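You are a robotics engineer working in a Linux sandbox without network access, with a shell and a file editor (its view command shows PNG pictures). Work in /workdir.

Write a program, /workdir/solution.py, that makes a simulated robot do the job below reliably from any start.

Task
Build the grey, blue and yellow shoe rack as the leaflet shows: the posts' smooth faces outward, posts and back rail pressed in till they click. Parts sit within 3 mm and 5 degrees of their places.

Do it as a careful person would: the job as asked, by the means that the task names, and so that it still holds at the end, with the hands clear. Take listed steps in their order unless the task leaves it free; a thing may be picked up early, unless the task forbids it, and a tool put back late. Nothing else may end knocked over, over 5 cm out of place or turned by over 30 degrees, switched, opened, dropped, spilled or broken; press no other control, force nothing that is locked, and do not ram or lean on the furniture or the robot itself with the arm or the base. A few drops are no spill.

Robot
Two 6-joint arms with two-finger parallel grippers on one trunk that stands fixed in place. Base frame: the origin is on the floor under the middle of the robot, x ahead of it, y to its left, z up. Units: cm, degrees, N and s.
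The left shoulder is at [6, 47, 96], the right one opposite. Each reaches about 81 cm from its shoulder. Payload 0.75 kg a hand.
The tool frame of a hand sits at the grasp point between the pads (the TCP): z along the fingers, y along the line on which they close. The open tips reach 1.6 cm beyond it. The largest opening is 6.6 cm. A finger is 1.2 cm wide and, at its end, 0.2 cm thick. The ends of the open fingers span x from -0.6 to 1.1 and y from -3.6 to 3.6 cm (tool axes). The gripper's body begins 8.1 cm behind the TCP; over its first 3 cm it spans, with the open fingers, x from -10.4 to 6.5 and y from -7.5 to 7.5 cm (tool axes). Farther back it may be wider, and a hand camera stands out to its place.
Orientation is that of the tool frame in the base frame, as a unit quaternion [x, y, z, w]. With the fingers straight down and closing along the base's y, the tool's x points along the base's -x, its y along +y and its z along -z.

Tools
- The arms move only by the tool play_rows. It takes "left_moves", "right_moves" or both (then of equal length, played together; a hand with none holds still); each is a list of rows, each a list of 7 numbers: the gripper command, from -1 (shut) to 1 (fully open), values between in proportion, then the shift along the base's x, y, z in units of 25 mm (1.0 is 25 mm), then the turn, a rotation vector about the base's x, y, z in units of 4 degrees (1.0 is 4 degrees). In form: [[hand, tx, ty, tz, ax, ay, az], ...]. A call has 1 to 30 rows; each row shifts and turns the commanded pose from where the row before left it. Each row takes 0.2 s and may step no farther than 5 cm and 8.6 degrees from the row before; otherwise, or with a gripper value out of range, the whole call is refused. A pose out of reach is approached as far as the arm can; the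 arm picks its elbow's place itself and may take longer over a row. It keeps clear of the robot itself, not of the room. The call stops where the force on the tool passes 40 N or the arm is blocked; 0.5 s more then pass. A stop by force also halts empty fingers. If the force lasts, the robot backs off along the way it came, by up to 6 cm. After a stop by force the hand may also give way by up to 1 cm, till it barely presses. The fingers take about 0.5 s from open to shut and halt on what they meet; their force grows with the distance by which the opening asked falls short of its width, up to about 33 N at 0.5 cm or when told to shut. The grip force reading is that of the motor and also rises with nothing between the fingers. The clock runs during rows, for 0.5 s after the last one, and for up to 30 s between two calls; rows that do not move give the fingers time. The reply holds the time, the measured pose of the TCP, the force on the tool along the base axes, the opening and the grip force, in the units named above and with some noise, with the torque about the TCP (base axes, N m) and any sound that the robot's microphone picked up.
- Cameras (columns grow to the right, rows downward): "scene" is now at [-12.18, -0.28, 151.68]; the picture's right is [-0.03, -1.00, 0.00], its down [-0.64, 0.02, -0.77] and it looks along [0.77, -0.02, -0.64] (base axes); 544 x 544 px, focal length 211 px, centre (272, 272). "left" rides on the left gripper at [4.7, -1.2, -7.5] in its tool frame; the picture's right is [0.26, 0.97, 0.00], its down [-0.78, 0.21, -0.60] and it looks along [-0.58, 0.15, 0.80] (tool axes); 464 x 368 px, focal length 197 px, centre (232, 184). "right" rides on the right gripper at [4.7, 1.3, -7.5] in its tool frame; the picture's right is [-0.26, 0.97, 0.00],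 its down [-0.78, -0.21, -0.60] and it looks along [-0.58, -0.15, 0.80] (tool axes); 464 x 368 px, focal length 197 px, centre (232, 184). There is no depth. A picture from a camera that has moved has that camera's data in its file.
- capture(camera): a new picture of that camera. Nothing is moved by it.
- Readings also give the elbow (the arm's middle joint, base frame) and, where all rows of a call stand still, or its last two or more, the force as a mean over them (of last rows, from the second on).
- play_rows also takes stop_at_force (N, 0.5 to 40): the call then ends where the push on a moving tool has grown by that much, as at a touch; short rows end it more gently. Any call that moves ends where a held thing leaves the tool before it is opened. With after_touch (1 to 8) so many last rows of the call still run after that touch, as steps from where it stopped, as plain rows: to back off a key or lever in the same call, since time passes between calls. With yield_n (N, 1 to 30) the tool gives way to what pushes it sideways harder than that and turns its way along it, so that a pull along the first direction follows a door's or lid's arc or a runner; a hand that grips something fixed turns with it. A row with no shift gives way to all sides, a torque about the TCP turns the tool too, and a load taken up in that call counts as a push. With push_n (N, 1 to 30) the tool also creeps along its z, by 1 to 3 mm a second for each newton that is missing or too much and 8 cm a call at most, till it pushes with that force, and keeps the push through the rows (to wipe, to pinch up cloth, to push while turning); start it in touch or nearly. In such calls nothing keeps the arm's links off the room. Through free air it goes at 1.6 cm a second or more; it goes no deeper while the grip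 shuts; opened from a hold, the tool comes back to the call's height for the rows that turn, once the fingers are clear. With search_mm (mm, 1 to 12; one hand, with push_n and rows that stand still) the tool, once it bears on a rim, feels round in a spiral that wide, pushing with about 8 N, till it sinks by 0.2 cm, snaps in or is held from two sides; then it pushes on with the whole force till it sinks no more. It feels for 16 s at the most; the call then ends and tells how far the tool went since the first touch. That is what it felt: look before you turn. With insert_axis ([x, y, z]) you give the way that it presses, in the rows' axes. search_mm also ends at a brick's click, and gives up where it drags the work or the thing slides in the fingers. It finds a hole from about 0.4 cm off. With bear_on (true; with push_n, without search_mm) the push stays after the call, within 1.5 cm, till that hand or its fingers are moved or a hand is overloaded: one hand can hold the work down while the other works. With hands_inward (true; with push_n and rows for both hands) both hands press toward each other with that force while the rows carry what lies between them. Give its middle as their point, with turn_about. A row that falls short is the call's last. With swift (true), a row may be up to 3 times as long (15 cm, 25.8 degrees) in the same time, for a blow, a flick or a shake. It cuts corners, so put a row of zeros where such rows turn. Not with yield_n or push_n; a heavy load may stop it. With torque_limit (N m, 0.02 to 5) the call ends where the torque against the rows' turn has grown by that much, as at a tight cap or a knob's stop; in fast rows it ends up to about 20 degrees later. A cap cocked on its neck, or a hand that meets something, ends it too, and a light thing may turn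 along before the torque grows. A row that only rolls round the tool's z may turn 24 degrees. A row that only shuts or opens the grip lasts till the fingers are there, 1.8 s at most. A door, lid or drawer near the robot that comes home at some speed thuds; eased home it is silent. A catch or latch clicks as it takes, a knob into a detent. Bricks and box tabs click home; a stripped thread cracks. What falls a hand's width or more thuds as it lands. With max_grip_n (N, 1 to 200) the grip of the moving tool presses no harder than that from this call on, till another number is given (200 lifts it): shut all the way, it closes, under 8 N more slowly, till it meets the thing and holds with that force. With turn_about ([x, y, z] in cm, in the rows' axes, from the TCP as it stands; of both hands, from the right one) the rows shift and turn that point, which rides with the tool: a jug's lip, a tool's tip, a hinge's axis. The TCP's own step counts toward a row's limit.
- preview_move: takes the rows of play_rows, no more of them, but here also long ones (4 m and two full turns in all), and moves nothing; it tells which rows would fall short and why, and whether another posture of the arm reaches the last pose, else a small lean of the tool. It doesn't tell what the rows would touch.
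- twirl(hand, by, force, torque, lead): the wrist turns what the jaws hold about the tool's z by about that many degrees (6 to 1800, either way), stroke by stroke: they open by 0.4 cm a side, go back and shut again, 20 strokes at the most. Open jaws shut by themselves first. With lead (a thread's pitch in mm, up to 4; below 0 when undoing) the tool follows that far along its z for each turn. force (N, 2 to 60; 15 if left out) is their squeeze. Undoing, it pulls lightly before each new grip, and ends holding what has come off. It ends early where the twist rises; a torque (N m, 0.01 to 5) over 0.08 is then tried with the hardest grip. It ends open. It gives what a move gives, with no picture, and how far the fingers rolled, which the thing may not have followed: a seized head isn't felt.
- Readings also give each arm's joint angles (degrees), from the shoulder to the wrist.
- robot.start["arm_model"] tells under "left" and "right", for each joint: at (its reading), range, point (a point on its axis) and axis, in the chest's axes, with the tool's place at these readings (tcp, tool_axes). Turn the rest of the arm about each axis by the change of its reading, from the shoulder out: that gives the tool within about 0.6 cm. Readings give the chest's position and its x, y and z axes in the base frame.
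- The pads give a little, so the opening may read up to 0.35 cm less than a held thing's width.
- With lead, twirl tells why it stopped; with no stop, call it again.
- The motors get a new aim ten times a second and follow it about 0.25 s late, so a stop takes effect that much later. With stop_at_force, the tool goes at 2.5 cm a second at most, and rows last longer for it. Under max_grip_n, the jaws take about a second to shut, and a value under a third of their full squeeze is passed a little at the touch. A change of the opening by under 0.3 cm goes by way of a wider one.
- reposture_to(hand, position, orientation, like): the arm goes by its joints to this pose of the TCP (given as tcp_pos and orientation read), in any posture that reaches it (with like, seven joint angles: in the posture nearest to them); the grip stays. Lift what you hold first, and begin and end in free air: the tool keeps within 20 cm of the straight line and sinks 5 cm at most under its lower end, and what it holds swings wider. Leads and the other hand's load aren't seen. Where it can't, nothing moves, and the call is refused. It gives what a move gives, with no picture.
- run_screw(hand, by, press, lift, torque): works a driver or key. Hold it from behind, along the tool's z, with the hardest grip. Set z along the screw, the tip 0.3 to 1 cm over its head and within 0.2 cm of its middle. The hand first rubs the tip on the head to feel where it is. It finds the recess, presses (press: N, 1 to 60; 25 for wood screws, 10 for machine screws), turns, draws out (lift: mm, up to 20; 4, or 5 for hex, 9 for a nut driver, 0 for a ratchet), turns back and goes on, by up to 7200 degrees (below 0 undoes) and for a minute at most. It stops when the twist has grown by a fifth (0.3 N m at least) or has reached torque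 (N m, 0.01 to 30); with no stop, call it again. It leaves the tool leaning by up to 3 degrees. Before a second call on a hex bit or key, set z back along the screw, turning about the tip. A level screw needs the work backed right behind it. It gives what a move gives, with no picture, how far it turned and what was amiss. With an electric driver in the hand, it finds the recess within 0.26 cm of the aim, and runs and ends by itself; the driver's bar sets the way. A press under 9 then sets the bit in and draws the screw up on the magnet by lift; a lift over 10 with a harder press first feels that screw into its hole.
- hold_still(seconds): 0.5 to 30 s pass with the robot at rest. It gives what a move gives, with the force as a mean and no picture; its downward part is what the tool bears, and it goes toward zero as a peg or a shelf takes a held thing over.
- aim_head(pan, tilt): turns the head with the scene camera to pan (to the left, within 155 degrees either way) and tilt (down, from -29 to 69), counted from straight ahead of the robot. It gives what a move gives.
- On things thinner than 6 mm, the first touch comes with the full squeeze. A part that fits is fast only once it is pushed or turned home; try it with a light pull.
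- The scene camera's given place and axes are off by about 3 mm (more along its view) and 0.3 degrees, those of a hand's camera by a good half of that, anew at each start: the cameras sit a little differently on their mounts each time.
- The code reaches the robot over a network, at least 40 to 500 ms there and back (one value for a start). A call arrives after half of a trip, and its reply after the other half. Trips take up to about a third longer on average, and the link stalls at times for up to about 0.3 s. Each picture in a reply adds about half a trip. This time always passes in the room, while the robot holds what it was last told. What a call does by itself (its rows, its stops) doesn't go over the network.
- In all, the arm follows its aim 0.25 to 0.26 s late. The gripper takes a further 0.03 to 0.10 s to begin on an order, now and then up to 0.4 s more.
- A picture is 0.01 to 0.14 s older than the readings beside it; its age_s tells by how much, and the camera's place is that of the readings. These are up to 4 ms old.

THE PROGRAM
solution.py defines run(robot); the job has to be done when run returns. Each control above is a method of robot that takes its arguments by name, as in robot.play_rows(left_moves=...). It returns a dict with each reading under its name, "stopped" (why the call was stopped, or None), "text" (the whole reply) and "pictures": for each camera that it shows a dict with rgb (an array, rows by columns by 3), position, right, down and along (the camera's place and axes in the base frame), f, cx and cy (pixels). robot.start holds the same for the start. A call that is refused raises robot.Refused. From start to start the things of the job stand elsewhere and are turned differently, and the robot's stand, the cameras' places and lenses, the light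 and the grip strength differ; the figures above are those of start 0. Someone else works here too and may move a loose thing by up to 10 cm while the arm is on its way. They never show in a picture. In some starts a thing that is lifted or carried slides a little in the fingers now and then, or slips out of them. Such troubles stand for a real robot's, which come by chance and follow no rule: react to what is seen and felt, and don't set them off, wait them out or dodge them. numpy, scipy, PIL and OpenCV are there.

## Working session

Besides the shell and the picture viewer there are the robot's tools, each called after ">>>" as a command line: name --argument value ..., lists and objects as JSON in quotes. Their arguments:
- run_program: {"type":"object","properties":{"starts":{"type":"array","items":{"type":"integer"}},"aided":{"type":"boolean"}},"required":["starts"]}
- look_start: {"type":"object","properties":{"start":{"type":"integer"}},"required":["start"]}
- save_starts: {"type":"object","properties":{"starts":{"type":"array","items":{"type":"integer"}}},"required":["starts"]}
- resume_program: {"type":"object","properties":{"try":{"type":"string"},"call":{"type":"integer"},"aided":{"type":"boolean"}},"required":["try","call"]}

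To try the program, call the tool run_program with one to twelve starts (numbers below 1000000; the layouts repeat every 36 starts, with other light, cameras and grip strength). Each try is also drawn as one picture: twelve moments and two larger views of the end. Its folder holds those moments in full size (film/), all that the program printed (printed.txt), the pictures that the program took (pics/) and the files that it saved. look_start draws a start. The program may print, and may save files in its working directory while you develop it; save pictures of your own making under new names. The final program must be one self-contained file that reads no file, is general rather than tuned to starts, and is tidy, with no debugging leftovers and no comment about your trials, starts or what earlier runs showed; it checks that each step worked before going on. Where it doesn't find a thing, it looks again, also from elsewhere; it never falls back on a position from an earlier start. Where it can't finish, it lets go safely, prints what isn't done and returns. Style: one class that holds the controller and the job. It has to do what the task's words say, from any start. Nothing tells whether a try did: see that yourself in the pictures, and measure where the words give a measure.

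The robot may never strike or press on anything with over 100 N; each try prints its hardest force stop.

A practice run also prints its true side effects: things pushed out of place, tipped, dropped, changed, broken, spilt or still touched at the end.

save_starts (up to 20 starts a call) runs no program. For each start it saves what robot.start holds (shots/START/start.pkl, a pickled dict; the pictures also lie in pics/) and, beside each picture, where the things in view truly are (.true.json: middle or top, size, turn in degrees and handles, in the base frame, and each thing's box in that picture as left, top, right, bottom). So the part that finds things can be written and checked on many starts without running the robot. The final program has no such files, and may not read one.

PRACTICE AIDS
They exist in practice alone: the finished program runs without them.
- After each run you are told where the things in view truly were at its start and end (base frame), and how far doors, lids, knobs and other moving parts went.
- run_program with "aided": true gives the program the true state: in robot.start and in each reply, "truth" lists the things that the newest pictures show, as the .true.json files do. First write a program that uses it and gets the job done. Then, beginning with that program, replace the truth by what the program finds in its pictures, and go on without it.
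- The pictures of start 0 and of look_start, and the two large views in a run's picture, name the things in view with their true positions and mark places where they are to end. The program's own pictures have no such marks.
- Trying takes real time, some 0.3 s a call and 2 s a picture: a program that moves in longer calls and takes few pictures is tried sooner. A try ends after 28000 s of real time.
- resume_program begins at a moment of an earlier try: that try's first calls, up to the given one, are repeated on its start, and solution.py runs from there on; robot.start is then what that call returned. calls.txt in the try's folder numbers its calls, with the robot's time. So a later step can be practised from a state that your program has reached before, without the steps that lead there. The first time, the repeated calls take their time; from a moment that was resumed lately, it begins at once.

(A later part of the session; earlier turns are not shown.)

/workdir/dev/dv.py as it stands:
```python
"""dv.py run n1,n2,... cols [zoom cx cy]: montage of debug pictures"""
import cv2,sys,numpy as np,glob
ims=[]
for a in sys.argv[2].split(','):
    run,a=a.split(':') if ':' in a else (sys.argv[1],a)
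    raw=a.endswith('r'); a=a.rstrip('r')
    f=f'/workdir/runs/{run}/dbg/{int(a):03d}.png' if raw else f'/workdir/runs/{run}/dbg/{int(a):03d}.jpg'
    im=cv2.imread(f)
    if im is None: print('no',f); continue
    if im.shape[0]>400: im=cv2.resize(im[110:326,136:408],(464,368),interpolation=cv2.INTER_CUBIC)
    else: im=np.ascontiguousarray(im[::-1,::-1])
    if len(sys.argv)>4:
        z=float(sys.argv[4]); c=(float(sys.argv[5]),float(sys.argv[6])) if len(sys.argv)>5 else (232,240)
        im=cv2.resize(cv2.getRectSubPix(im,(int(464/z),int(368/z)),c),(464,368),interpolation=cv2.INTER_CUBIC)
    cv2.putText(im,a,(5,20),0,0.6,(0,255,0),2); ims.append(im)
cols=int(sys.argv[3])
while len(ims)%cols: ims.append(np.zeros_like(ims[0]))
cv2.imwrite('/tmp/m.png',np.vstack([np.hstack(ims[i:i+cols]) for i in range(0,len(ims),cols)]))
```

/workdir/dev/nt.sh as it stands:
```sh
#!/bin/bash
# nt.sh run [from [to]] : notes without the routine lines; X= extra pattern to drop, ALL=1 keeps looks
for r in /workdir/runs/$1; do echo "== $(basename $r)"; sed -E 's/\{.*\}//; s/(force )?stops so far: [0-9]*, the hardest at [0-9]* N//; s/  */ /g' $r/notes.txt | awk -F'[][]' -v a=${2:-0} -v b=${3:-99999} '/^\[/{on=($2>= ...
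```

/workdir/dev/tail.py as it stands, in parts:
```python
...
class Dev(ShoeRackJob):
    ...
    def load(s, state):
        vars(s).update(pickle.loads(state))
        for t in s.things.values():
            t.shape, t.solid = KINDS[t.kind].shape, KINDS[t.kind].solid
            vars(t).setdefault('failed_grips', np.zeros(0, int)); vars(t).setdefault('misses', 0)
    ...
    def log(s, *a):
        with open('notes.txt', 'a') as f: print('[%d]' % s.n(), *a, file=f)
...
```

```bash
cd /workdir && cat > dev/cl.py <<'E'
"""cl.py run from to: the calls of a run"""
import sys,pickle,types,numpy as np
from types import SimpleNamespace
m=types.ModuleType('recmod'); m.Rec=type('Rec',(SimpleNamespace,),{}); sys.modules['recmod']=m
np.set_printoptions(precision=1,suppress=True,linewidth=170)
L=pickle.load(open(f'/workdir/runs/{sys.argv[1]}/log.pkl','rb')); n0=L['n0']
for i,(name,k,r) in enumerate(L['calls']):
    n=i+1+n0
    if not int(sys.argv[2])<=n<=int(sys.argv[3]): continue
    if name!='play_rows': print(n,name,*k.values()); continue
    for h in ('left','right'):
        if h+'_moves' in k:
            M=np.array(k[h+'_moves']); o={a[:8]:b for a,b in k.items() if 'moves' not in a and a!='insert_axis'}
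            print(n,h[0],len(M),'g%.1f'%M[-1,0],'d',M[:,1:4].sum(0)*2.5,'t',(M[:,4:].sum(0)*4).round(),o or '','->',np.array(r[h+'_tcp_pos']),'F',np.array(r[h+'_ft_force']).round(),'w',r[h+'_width'],(r['stopped'] or '')[:60],r.get('heard') or '')
E
python3 dev/cl.py 029_start3 280 292;python3 dev/cl.py 029_start3 320 327; python3 dev/cl.py 029_start3 373 383; python3 dev/dv.py 029_start3 283,296,320,375 2
```

```text
280 l 26 g-1.0 d [  5.  -14.2  11.2] t [-71.  16.  -5.]  -> [ 50.9   6.  100.2] F [ 2. -1.  2.] w 0.65  
281 r 2 g0.6 d [0. 0. 0.] t [0. 0. 0.]  -> [ 25.6 -39.8 116.4] F [2. 3. 2.] w 5.49  
282 r 17 g0.6 d [ 21.6  39.3 -15.9] t [ 35. -36.  50.]  -> [47.1 -1.  99.7] F [-6. -6. -0.] w 5.49  
283 capture right
284 r 3 g0.6 d [0.  0.1 2.3] t [ 2. -2. -1.]  -> [ 47.3  -0.8 100.7] F [ 5.  3. -2.] w 5.49  
285 r 3 g0.6 d [-0.5 -0.3 -0.6] t [-1.  1. -0.]  -> [ 47.   -1.  100.3] F [ 8.  7. -1.] w 5.49  
286 r 5 g0.6 d [ 1.5  3.  -3.2] t [ 0. -0. -0.] {'stop_at_': 15} -> [48.2  1.6 98. ] F [-8. -8. -1.] w 5.49  
287 r 3 g0.6 d [-0.1  0.2 -0.1] t [-0.  0.  1.]  -> [48.2  1.9 97.9] F [-7. -6. -1.] w 5.49  
288 r 3 g0.6 d [-0.1 -0.3  0.1] t [-0.  0. -0.]  -> [48.1  1.8 97.8] F [2. 2. 0.] w 5.49  
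289 r 2 g-1.0 d [0. 0. 0.] t [0. 0. 0.]  -> [48.1  1.8 97.7] F [6. 5. 2.] w 3.98  
290 r 2 g0.9 d [0. 0. 0.] t [0. 0. 0.]  -> [48.1  1.8 97.7] F [-0.  1.  1.] w 6.17  
291 r 5 g0.9 d [-0.8 -3.4  3.7] t [ 0. -1. -0.]  -> [ 47.   -1.1 100.7] F [ 7.  8. -0.] w 6.17  
292 r 17 g0.9 d [-21.5 -38.6  14.8] t [-34.  36. -51.]  -> [ 25.8 -39.7 117.8] F [4. 2. 4.] w 6.17  
320 capture right
321 r 3 g0.6 d [-0.6  0.   2.4] t [ 1. -2. -0.]  -> [ 43.7  -6.9 108.7] F [ 2. -0. -4.] w 5.36  
322 r 3 g0.6 d [-0.4 -0.1 -0.6] t [-1.  1.  0.]  -> [ 43.4  -6.9 108.5] F [10.  6.  1.] w 5.36  
323 r 5 g0.6 d [ 0.8  3.6 -2.6] t [ 0.  0. -0.] {'stop_at_': 15} -> [ 43.8  -3.7 106.4] F [-7. -7. -2.] w 5.36  
324 r 3 g0.6 d [0.1 0.1 0. ] t [ 0.  0. -0.]  -> [ 43.9  -3.6 106.5] F [-5. -5. -0.] w 5.36  
325 r 2 g-1.0 d [0. 0. 0.] t [0. 0. 0.]  -> [ 43.8  -3.5 106.5] F [-5. -4.  1.] w 3.95  
326 l 2 g-0.1 d [0. 0. 0.] t [0. 0. 0.]  -> [ 46.3  -0.3 108.7] F [ 3. -3. -1.] w 2.85  
327 l 6 g-0.1 d [-0.7  3.7  2.4] t [0. 0. 0.]  -> [ 45.4   2.9 111.6] F [10. -8.  3.] w 2.85  
373 l 2 g0.6 d [0. 0. 0.] t [0. 0. 0.]  -> [ 25.4  39.6 117. ] F [ 1. -2. -2.] w 5.35  
374 l 28 g0.6 d [ 15.8 -34.2  -1. ] t [-82. 143.  77.]  -> [ 41.4   5.6 115.8] F [1. 0. 3.] w 5.35  
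375 capture left
376 l 4 g0.6 d [ 0.3 -0.4  1.7] t [-4. -2. -0.]  -> [ 41.5   5.3 116.8] F [-6.  6.  0.] w 5.35  
377 l 5 g0.6 d [ 1.2 -3.9  0.3] t [ 0.  1. -0.] {'stop_at_': 15} -> [ 42.7   1.3 116.9] F [-5.  6. -1.] w 5.35  
378 l 3 g0.6 d [0.1 0.8 1.6] t [-1. -1.  0.]  -> [ 42.8   1.5 117.3] F [ 1. -2. -4.] w 5.35  
379 l 3 g0.6 d [-0.5 -0.3 -0.7] t [1. 0. 0.]  -> [ 42.8   1.5 117.3] F [ 9. -6. -1.] w 5.35  
380 l 2 g-1.0 d [0. 0. 0.] t [0. 0. 0.]  -> [ 42.8   1.6 117.2] F [ 6. -6.  0.] w 4.09  
381 l 2 g0.9 d [0. 0. 0.] t [0. 0. 0.]  -> [ 42.8   1.6 117.2] F [ 6. -4. -1.] w 6.25  
382 l 5 g0.9 d [-1.   4.6 -0.4] t [-0. -0.  0.]  -> [ 41.2   5.9 117.1] F [ 6. -7. -1.] w 6.25  
383 l 28 g0.9 d [-15.8  33.5  -1. ] t [  87. -144.  -70.]  -> [ 25.1  39.7 117.1] F [-0. -2. -3.] w 6.25  
```

View /tmp/m.png

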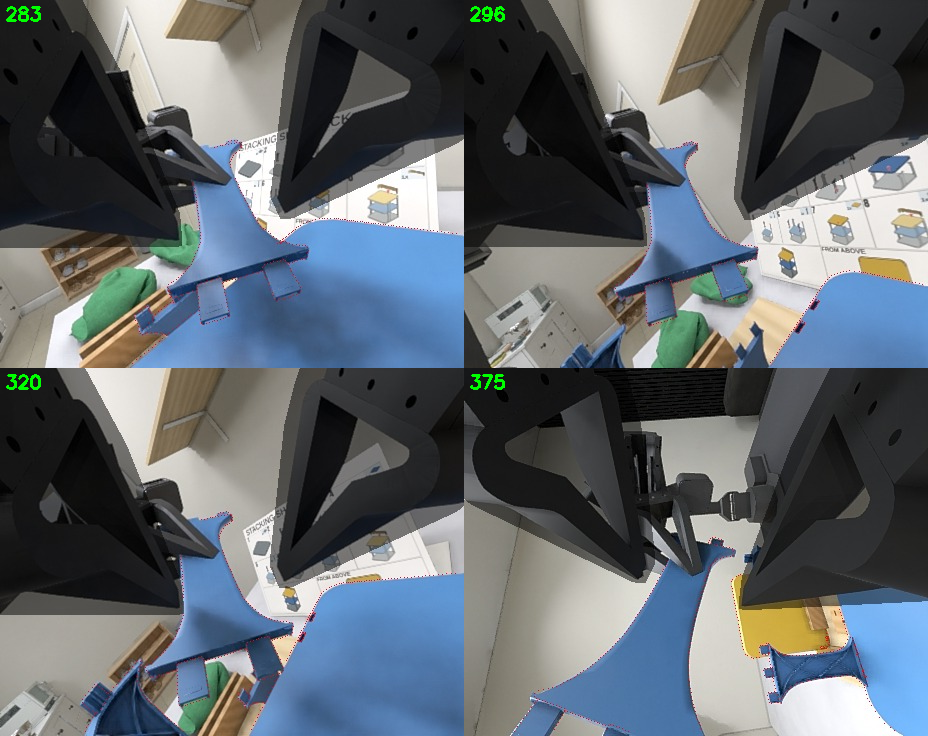

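```bash
cd /workdir && X="MARK recover|width" dev/nt.sh 029_start33 0 300 | head -70; X="MARK recover|width" dev/nt.sh 029_start20 0 200 | head -50
```

```text
== 029_start33
[29] found yellow rail [ 15.3 -29.35 3.31] 0.94/0.94/0.8 0.73/0.73/0.7 0.61/0.61/0.6
[29] ERR yellow rail 0.4 tilt 1/0 yaw 100/99
[29] MARK base
[29] drag left grey shelf [-4.54 0.31 0. ] [-0.01 0.04 -1. ]
[38] dragged [-2.84 0.09 0.01] [-0. -0. -0.2]
[38] shove [-1.71 0.24 0.02] -29.938939697456775 
[52] shoved [ 0.58 -0.18 -0.01] [0. 0. 3.84] None
[52] shove [-0.61 0.2 0.01] -69.78337020254752 
[70] shoved [ 0.46 -0.97 -0.01] [ 0.01 -0. 8.57] None
[70] shove [-0.51 0.97 0.01] -39.548811495172764 
[86] shoved [-0.45 -0.46 0.01] [-0. 0.01 7.26] None
[86] shove [ 0.35 0.52 -0.02] -59.912681172551 
[104] shoved [ 0.42 -0.12 -0. ] [-0. 0. 0.88] None
[104] drag left grey shelf [-0.44 -3.17 -0. ] [ 0.01 -0.08 -1. ]
[113] dragged [-0.1 -2.12 -0.01] [ 0. -0.01 0.07]
[113] MARK mount grey corner post 1
[117] take right grey corner post 1 [-0.4 0. 12.5] [-0. -0.2 -1. ] 0.8 at [ 37. -12. 89.] [-0.1 -0.1 -1. ]
[123] MARK press grey corner post 1
[134] landed 0 [ 0.19 0.03 -0. ]
[140] MARK mount grey corner post 1
[144] take right grey corner post 2 [-2. 2.5 12.9] [ 0.5 -0.5 -0.6] 0.8 at [ 38. -18. 90.] [ 0.2 -0.8 -0.6]
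[152] MARK press grey corner post 2
[163] landed 0 [ 0.01 -0.11 0. ]
[175] landed 1 [-0.1 -0.09 -0. ]
[186] landed 2 [ 0.07 0.11 -0. ]
[199] landed 3 [ 0.05 -0.05 0. ]
[211] landed 4 [ 0.12 0.11 -0. ]
[218] MARK mount grey side post 1
[222] take left grey side post 2 [-0.4 0. 11.8] [-0. -0. -1.] 0.8 at [38. 40. 88.] [-0. -0. -1.]
[229] MARK press grey side post 2
[240] landed 0 [ 0.04 -0.19 0. ]
[247] MARK mount grey side post 1
[252] take left grey side post 1 [-0.4 0. 6.8] [ 0.7 0. -0.7] 3.2 at [37. 31. 84.] [ 0.4 -0.6 -0.7]
[260] MARK press grey side post 1
[271] TROUBLE the grey side post 1 has shifted in the fingers
[278] MARK mount grey side post 1
[284] take right grey side post 1 [-0.4 0. 2.8] [ 0. -0.8 0.6] 0.8 at [ 47. 6. 101.] [0.2 1. 0.1]
[298] take left grey side post 1 [-0.4 0. 6.8] [ 0.7 0. -0.7] 3.2 at [ 46. 4. 100.] [ 0.2 -0.9 -0.4]
== 029_start20
[28] found blue corner post 1 [ -4.24 -14.39 0.95] 0.90/1.02/0.7 0.90/0.90/0.7
[32] found blue corner post 2 [ 0.02 -29.48 2.38] 0.87/0.99/0.7 0.68/0.61/0.8 0.72/0.60/0.8
[36] found yellow rail [ 16.58 -33.61 1.13] 0.88/0.88/0.8 0.75/0.75/0.7 0.74/0.74/0.8
[36] ERR blue corner post 1 0.2 tilt 90/90 yaw 3/-90
[36] ERR blue corner post 2 0.2 tilt 90/90 yaw 102/12
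[36] ERR yellow rail 0.0 tilt 89/90 yaw 92/92
[36] MARK base
[36] MARK aside blue corner post 1
[39] take right blue corner post 1 [-2.2 -2.6 12.5] [ 0.7 0.7 -0. ] 0.8 at [ 50. -25. 78.] [-0.2 0.2 -1. ]
[52] drag right grey shelf [2.16 2.02 0. ] [ 0.01 0.06 -1. ]
[62] dragged [ 0.97 4.59 -0. ] [0. 0. 1.95]
[62] drag right grey shelf [ 1.19 -2.57 0. ] [ 0.06 0.01 -1. ]
[70] dragged [ 0.76 -1.36 0.01] [ 0. -0.01 -0.18]
[70] MARK mount grey corner post 1
[74] take right grey corner post 1 [-0.4 0. 12.5] [ 0. 0. -1.] 0.8 at [ 36. -30. 89.] [-0. -0. -1.]
[81] MARK press grey corner post 1
[91] landed 0 [-0.1 0.03 0. ]
[96] MARK mount grey corner post 1
[100] take right grey corner post 2 [-0.4 0. 12.5] [-0. -0.2 -1. ] 0.8 at [ 36. -39. 89.] [-0.1 -0.1 -1. ]
[108] MARK press grey corner post 2
[117] landed 0 [ 0.11 -0.04 -0. ]
[125] MARK mount grey side post 1
[130] take left grey side post 1 [-0.4 1.6 12.2] [-0. -0.3 -0.9] 0.8 at [39. 13. 89.] [-0.3 0. -0.9]
[136] MARK press grey side post 1
[148] landed 0 [-0.14 -0.15 0. ]
[155] MARK mount grey side post 1
[159] take left grey side post 2 [-0.4 -1.6 12.2] [ 0. 0.6 -0.8] 0.8 at [36. 22. 89.] [ 0.6 -0. -0.8]
[171] take right grey side post 2 [-0.4 0. 6.8] [-1. -0. -0.3] 3.2 at [43. -3. 95.] [ 0.1 0.7 -0.7]
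[177] TROUBLE the right hand has missed the grey side post 2
[178] MARK mount grey side post 1
[182] take right grey side post 2 [-0.4 0. 6.8] [-1. -0. -0.3] 3.2 at [47. -3. 95.] [-0.1 0.8 -0.6]
[189] TROUBLE the right hand has missed the grey side post 2
[190] MARK mount grey side post 1
[194] take right grey side post 2 [-0.4 0. 6.8] [-1. -0. -0.3] 3.2 at [43. -7. 87.] [-0.2 0.7 -0.7]
```

```bash
cd /workdir && X="MARK recover|MARK mount" W=120 dev/nt.sh 029_start17
```

```text
== 029_start17
[26] MARK base
[26] drag left grey shelf [-0.06 -4.74 0. ] [-0. 0.01 -1. ]
[34] dragged [ 0.44 -4.54 -0. ] [ 0. -0. -0.31]
[34] shove [-0.44 -0.25 0.03] -53.281565507558234 
[49] shoved [ 0.09 -0.03 -0.01] [ 0. -0. 1.05] None
[49] shove [-0.07 0.02 0.01] -40.97798378138466 
[65] shoved [ 0.67 -0.28 0.01] [-0. -0. 7.54] None
[65] drag left grey shelf [-0.66 -3.05 -0. ] [ 0. -0.1 -0.99]
[74] dragged [-0.19 -2.77 -0.01] [ 0.01 -0.01 0.13]
[78] take right grey corner post 1 [-0.4 0. 12.5] [-0. -0.2 -1. ] 0.8 at [ 34. -13. 89.] [-0.1 -0.1 -1. ]
[83] width 0.7
[85] MARK press grey corner post 1
[96] landed 0 [-0.12 -0.05 -0. ]
[105] take right grey corner post 2 [-2. 2.5 12.9] [ 0.5 -0.5 -0.6] 0.8 at [ 35. -19. 90.] [ 0.2 -0.7 -0.6]
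[110] width 0.76
[112] MARK press grey corner post 2
[123] landed 0 [0.1 0.07 0. ]
[136] landed 1 [-0. 0.22 0. ]
[150] landed 2 [ 0.07 -0.21 -0. ]
[164] landed 3 [0.03 0.02 0. ]
[173] take left grey side post 2 [-0.4 0. 11.8] [-0. -0. -1.] 0.8 at [34. 39. 89.] [ 0. 0. -1.]
[176] width 0.6
[178] MARK press grey side post 2
[189] landed 0 [-0.18 -0.13 0. ]
[199] take left grey side post 1 [-0.4 0. 6.8] [ 0.7 0. -0.7] 3.2 at [34. 30. 83.] [ 0.4 -0.6 -0.7]
[204] width 3.52
[206] MARK press grey side post 1
[211] TROUBLE the grey side post 1 has shifted in the fingers
[219] MARK press grey side post 1
[229] TROUBLE the grey side post 1 has shifted in the fingers
[237] MARK press grey side post 1
[246] TROUBLE the grey side post 1 has shifted in the fingers
[254] MARK press grey side post 1
[264] landed 0 [ 0.19 0.37 -0. ]
[269] landed 1 [-0.03 -0.05 0. ]
[280] landed 2 [ 0.11 0.13 -0. ]
[296] landed 3 [-0.2 -0.04 -0. ]
[310] landed 4 [-0.08 -0.24 0. ]
[319] TROUBLE the grey side post 1 has shifted in the fingers
[334] take right grey side post 1 [-0.4 0. 2.8] [ 0. -0.8 0.6] 0.8 at [47. 6. 99.] [ 0.1 1. -0.1]
[341] width 0.63
[348] take left grey side post 1 [-0.4 0. 6.8] [ 0.7 0. -0.7] 3.2 at [42. -1. 97.] [ 0. -1. -0.3]
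[354] width 6.33
[354] TROUBLE the left hand has missed the grey side post 1
[360] take left grey side post 1 [-0.4 0. 6.8] [ 0.7 0. -0.7] 3.2 at [42. 3. 95.] [-0.4 -0.9 -0.1]
[368] width 6.31
[368] TROUBLE the left hand has missed the grey side post 1
[374] take left grey side post 1 [-0.4 0. 6.8] [ 0.7 0. -0.7] 3.2 at [48. -0. 95.] [-0. -0.9 -0.4]
[382] width 6.38
[382] TROUBLE the left hand has missed the grey side post 1
[388] take left grey side post 1 [-0.4 0. 6.8] [ 0.7 0. -0.7] 3.2 at [42. 2. 94.] [ 0.2 -0.9 -0.3]
[396] width 6.34
[396] TROUBLE the left hand has missed the grey side post 1
[401] take left grey side post 1 [-0.4 0. 6.8] [ 0.7 0. -0.7] 3.2 at [45. -3. 94.] [ 0.2 -1. -0.3]
[409] width 6.35
[409] TROUBLE the left hand has missed the grey side post 1
[414] take left grey side post 1 [-0.4 -1.6 12.2] [ 0. 0.6 -0.8] 0.8 at [ 46. 8. 103.] [ 0.2 -1. 0.1]
[421] width 0.64
[421] MARK press grey side post 1
[432] landed 0 [ 0.15 0.22 -0. ]
[440] MARK lay blue shelf
[445] take left blue shelf [ 1.5 -11.4 -0.8] [0. 1. 0.] 1.7 at [ 42. 49. 100.] [ 0. 0. -1.]
[450] width 1.65
[457] take right blue shelf [-10.9 1.5 -0.8] [ 0.7 -0.7 0. ] 1.7 at [ 33. 2. 105.] [ 0.8 0.6 -0.2]
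[464] width 1.64
[480] spiral [-0.05 -0.1 -0.02 -0.07] [-0.05 0.05]
[483] released [-0.1 -0.09 -0.04 -0.03] [-0.1 0.09]
[488] take right blue corner post 1 [-0.6 0.3 2.8] [ 0. 0.9 -0.5] 1.3 at [ 45. -12. 79.] [ 0.8 0.3 -0.5]
[493] width 1.65
[495] MARK press blue corner post 1
[505] landed 0 [0.11 0.01 0. ]
[515] take right blue corner post 2 [-0.4 0. 12.5] [-0. -0.2 -1. ] 0.8 at [ 45. -22. 89.] [-0.1 -0.1 -1. ]
[521] width 0.63
[528] take left blue corner post 2 [-0.6 0.3 5.2] [ 0. 1. -0.] 1.3 at [50. 8. 99.] [ 0.3 -0.4 -0.8]
[536] width 1.04
[536] MARK press blue corner post 2
[546] landed 0 [0.02 0.02 0. ]
[555] take left blue side post 2 [-0.4 0. 11.8] [-0. -0. -1.] 0.8 at [45. 39. 89.] [ 0. 0. -1.]
[559] width 0.82
[561] MARK press blue side post 2
[570] landed 0 [ 0.07 0.03 -0. ]
[582] take left blue side post 1 [-0.4 0. 6.8] [ 0.7 0. -0.7] 3.2 at [45. 30. 84.] [ 0. -0.7 -0.7]
[589] width 6.19
[589] TROUBLE the left hand has missed the blue side post 1
[594] take left blue side post 1 [-0.4 0. 4. ] [ 0.7 0. -0.7] 3.2 at [45. 30. 81.] [-0. -0.7 -0.7]
[601] width 6.19
[601] TROUBLE the left hand has missed the blue side post 1
[605] take left blue side post 1 [-0.4 0. 6.8] [ 0.7 0. -0.7] 3.2 at [45. 30. 84.] [ 0. -0.7 -0.7]
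[612] width 6.37
[612] TROUBLE the left hand has missed the blue side post 1
[616] take left blue side post 1 [-0.4 0. 4. ] [ 0.7 0. -0.7] 3.2 at [45. 30. 81.] [ 0. -0.7 -0.7]
[624] width 6.19
[624] TROUBLE the left hand has missed the blue side post 1
[628] take left blue side post 1 [-0.4 1.6 12.2] [-0. -0.3 -0.9] 0.8 at [46. 30. 89.] [-0.3 0.1 -0.9]
[633] width 0.71
[639] take right blue side post 1 [-0.4 0. 4. ] [-1. -0. -0.3] 3.2 at [ 47. -10. 90.] [ 0.3 0.5 -0.8]
[647] width 6.23
[647] TROUBLE the right hand has missed the blue side post 1
[652] take right blue side post 1 [-0.4 0. 4. ] [-1. -0. -0.3] 3.2 at [49. -5. 94.] [ 0.2 0.7 -0.7]
[659] width 3.83
[659] MARK press blue side post 1
[672] landed 0 [-0.03 -0.22 0. ]
[681] MARK lay yellow shelf
[685] take right yellow shelf [ 1.5 -11.4 -0.8] [0. 1. 0.] 1.7 at [ 42. -32. 99.] [ 0. 0. -1.]
[691] width 1.65
[698] take left yellow shelf [-1.5 11.4 -0.8] [-0. -1. 0.] 1.7 at [ 45. 4. 114.] [-0. -1. -0.3]
[704] width 1.64
[720] spiral [ 0.1 -0. 0.13 0.02] [ 0.14 -0.08]
[723] released [0.15 0.1 0.14 0.08] [0.1 0.03]
[728] take right yellow rail [12.1 -3.1 3.2] [ 0. 0.3 -0.9] 0.8 at [ 54. -30. 80.] [ 0.4 0. -0.9]
[732] width 1.14
[741] take left yellow rail [ 0. -0.4 2.7] [ 0. 0. -1.] 0.8 at [ 35. -1. 124.] [ 1. -0.1 -0. ]
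[749] width 0.6
[749] MARK press yellow rail
[761] landed 0 [-0.07 0.06 0. ]
```

```bash
cd /workdir && ALL=1 W=200 dev/nt.sh 029_start17 110 169; python3 dev/cl.py 029_start17 120 128 
```

```text
== 029_start17
[110] width 0.76
[112] look right grey corner post 2 n136 s0.90 d[-0.0, 0.1, -0.0, 1.0, 0.8, 1.1]
[112] MARK press grey corner post 2
[116] look left grey shelf n215 s0.86 d[-0.0, -0.1, -0.1, 0.0, -0.0, 0.0] grey corner post 2 n336 s0.78 d[0.1, 0.1, 0.1, 0.0, -0.4, 1.1]
[120] look left grey shelf n185 s0.97 d[0.0, -0.0, -0.0, 0.0, 0.0, -0.1] grey corner post 2 n233 s0.82 d[0.1, -0.0, -0.1, -0.2, 0.1, -0.1]
[123] landed 0 [0.1 0.07 0. ]
[124] stroke [ 0.15 -0.3 -0.12]
[125] stroke [-0.03 -0.48 -0.17]
[126] stroke [-0.47 -0.32 -0.34]
[128] upright [-0.62 -0.48 -0.12]
[130] look left grey shelf n206 s0.92 d[0.1, -0.0, -0.0, -0.0, 0.0, -0.3] grey corner post 2 n223 s0.67 d[0.1, 0.3, 0.2, 2.9, -0.2, -0.5]
[132] look left grey shelf n205 s0.91 d[0.0, -0.0, -0.0, -0.0, 0.0, -0.0] grey corner post 2 n215 s0.38 d[0.0, 0.1, 0.1, 0.2, 0.3, -0.5]
[133] look left grey shelf n205 s0.92 d[0.0, -0.0, -0.0, -0.0, 0.0, -0.0] grey corner post 2 n215 s0.85 d[0.0, 0.2, 0.1, 2.7, 0.5, -0.9]
[136] landed 1 [-0. 0.22 0. ]
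[137] stroke [ 0.17 0.01 -0.18]
[138] stroke [-0.07 -0.02 -0.24]
[139] stroke [-0.46 0.01 -0.35]
[140] stroke [-0.66 0.14 -0.46]
[142] upright [-1.02 -0.81 -0.14]
[144] look left grey shelf n227 s0.87 d[0.1, 0.0, 0.0, -0.0, 0.0, -1.0] grey corner post 2 n215 s0.69 d[-0.0, 0.4, 0.3, 4.1, 0.4, -0.1]
[146] look left grey shelf n207 s0.93 d[0.0, -0.0, -0.0, -0.0, 0.0, -0.0] grey corner post 2 n205 s0.52 d[0.1, 0.1, 0.1, 0.3, -0.2, -0.6]
[147] look left grey shelf n207 s0.93 d[0.0, 0.0, -0.0, -0.0, 0.0, -0.0] grey corner post 2 n209 s0.85 d[-0.1, 0.3, 0.1, 2.4, 0.8, -0.6]
[150] landed 2 [ 0.07 -0.21 -0. ]
[151] stroke [ 0.27 -0.58 -0.08]
[152] stroke [-0.12 -0.39 -0.24]
[153] stroke [-0.68 -0.13 -0.45]
[155] upright [-0.81 0.04 -0.17]
[157] look left grey shelf n220 s0.88 d[0.0, 0.1, 0.0, -0.0, 0.0, -0.1] grey corner post 2 n221 s0.65 d[0.0, 0.5, 0.2, 5.6, -0.1, -0.1]
[161] look left grey shelf n128 s0.90 d[0.0, 0.0, -0.0, 0.1, -0.0, -0.0] grey corner post 2 n178 s0.83 d[-0.1, 0.1, 0.1, 0.9, 0.6, 1.0]
[164] landed 3 [0.03 0.02 0. ]
[165] stroke [ 0.15 -0.16 -0.82]
[166] play right heard: snap
[169] look left grey shelf n128 s0.92 d[0.3, 0.0, -0.0, -0.0, -0.0, 0.1] grey corner post 2 n162 s0.62 d[-0.0, 0.1, 0.0, -0.0, -0.0, -0.3]
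[169] MARK mount grey side post 1
120 capture left
121 r 3 g-1.0 d [ 0.4  0.3 -1. ] t [ 0. -0. -0.]  -> [30.6 12.1 91.7] F [-5. -9.  2.] w 0.62  
122 r 3 g-1.0 d [-0.1 -0.3 -0.7] t [-1.  1. -0.]  -> [30.8 12.  91.5] F [2. 3. 1.] w 0.62  
123 r 5 g-1.0 d [-0.2  0.1 -0.3] t [1. 0. 1.]  -> [30.6 12.1 91.3] F [-1. -2.  2.] w 0.62  
124 r 8 g-1.0 d [ 1.  -0.5  0. ] t [ 0. -0. -1.] {'push_n': 3} -> [31.1 11.9 91. ] F [-1. -2.  6.] w 0.62  
125 r 8 g-1.0 d [ 0.3 -0.3  1.4] t [ 1. -1. -0.] {'push_n': 3} -> [31.3 11.7 90.9] F [0. 1. 6.] w 0.62  
126 r 8 g-1.0 d [ 0.2 -0.5  0. ] t [ 0. -0. -0.] {'push_n': 3} -> [31.7 11.3 90.8] F [2. 4. 5.] w 0.62  
127 r 22 g-1.0 d [-2.8  2.7  0.7] t [-10.  -9.   0.] {'push_n': 3} -> [29.3 13.5 91.2] F [-2. -6.  6.] w 0.62  
128 r 3 g-1.0 d [ 0. -0. -0.] t [-0. -0. -0.] {'push_n': 5} -> [29.3 13.5 91.2] F [-0. -2.  6.] w 0.62  
```

```bash
cd /workdir && ALL=1 W=200 dev/nt.sh 029_start17 199 230; python3 dev/dv.py 029_start17 206,209,210,211,214,216,218,226,229 3
```

```text
== 029_start17
[199] look left grey side post 1 n305 s0.91 d[-0.0, -0.0, -0.1, 0.2, -0.0, -0.1]
[199] take left grey side post 1 [-0.4 0. 6.8] [ 0.7 0. -0.7] 3.2 at [34. 30. 83.] [ 0.4 -0.6 -0.7]
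[204] width 3.52
[206] look left grey side post 1 n137 s0.12 d[0.2, -0.5, 0.2, -18.5, -6.8, 2.6]
[206] MARK press grey side post 1
[209] look right grey shelf n106 s0.76 d[-0.1, 0.1, -0.0, 0.0, 0.1, 0.1] grey side post 1 n85 s0.33 d[0.0, 0.3, 0.2, 15.2, 1.0, -4.0]
[210] look right grey shelf n107 s0.80 d[-0.0, 0.0, -0.0, 0.0, 0.0, 0.1] grey side post 1 n91 s0.22 d[-0.0, 0.0, 0.1, 0.9, 2.6, 3.6]
[211] look right grey shelf n106 s0.81 d[-0.0, 0.0, 0.0, -0.0, 0.0, 0.1] grey side post 1 n133 s0.46 d[-0.1, -1.6, 0.1, 22.7, -17.8, 27.2]
[211] TROUBLE the grey side post 1 has shifted in the fingers
[211] MARK recover
[219] MARK mount grey side post 1
[219] MARK press grey side post 1
[223] look right grey shelf n172 s0.93 d[-0.0, -0.0, -0.0, -0.1, 0.0, 0.1] grey side post 1 n112 s0.50 d[-0.1, -1.4, 0.4, 14.3, -7.1, 5.9]
[227] look right grey shelf n109 s1.00 d[-0.0, -0.0, -0.0, -0.1, 0.0, 0.0] grey side post 1 n188 s0.28 d[0.2, -0.9, 0.4, 5.4, 5.2, 5.4]
[228] look right grey shelf n109 s0.95 d[-0.0, -0.0, -0.0, -0.0, 0.0, 0.0] grey side post 1 n174 s0.29 d[0.5, -1.3, 0.1, 46.6, -21.6, -1.3]
[229] look right grey shelf n109 s0.96 d[-0.0, -0.0, -0.0, -0.0, 0.0, 0.0] grey side post 1 n142 s0.27 d[0.9, -0.5, -0.8, 49.4, -27.7, 6.4]
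[229] TROUBLE the grey side post 1 has shifted in the fingers
[229] MARK recover
no /workdir/runs/029_start17/dbg/214.jpg
no /workdir/runs/029_start17/dbg/216.jpg
no /workdir/runs/029_start17/dbg/218.jpg
no /workdir/runs/029_start17/dbg/226.jpg[ WARN:0@0.028] global loadsave.cpp:275 findDecoder imread_('/workdir/runs/029_start17/dbg/214.jpg'): can't open/read file: check file path/integrity
[ WARN:0@0.028] global loadsave.cpp:275 findDecoder imread_('/workdir/runs/029_start17/dbg/216.jpg'): can't open/read file: check file path/integrity
[ WARN:0@0.029] global loadsave.cpp:275 findDecoder imread_('/workdir/runs/029_start17/dbg/218.jpg'): can't open/read file: check file path/integrity
[ WARN:0@0.029] global loadsave.cpp:275 findDecoder imread_('/workdir/runs/029_start17/dbg/226.jpg'): can't open/read file: check file path/integrity
```

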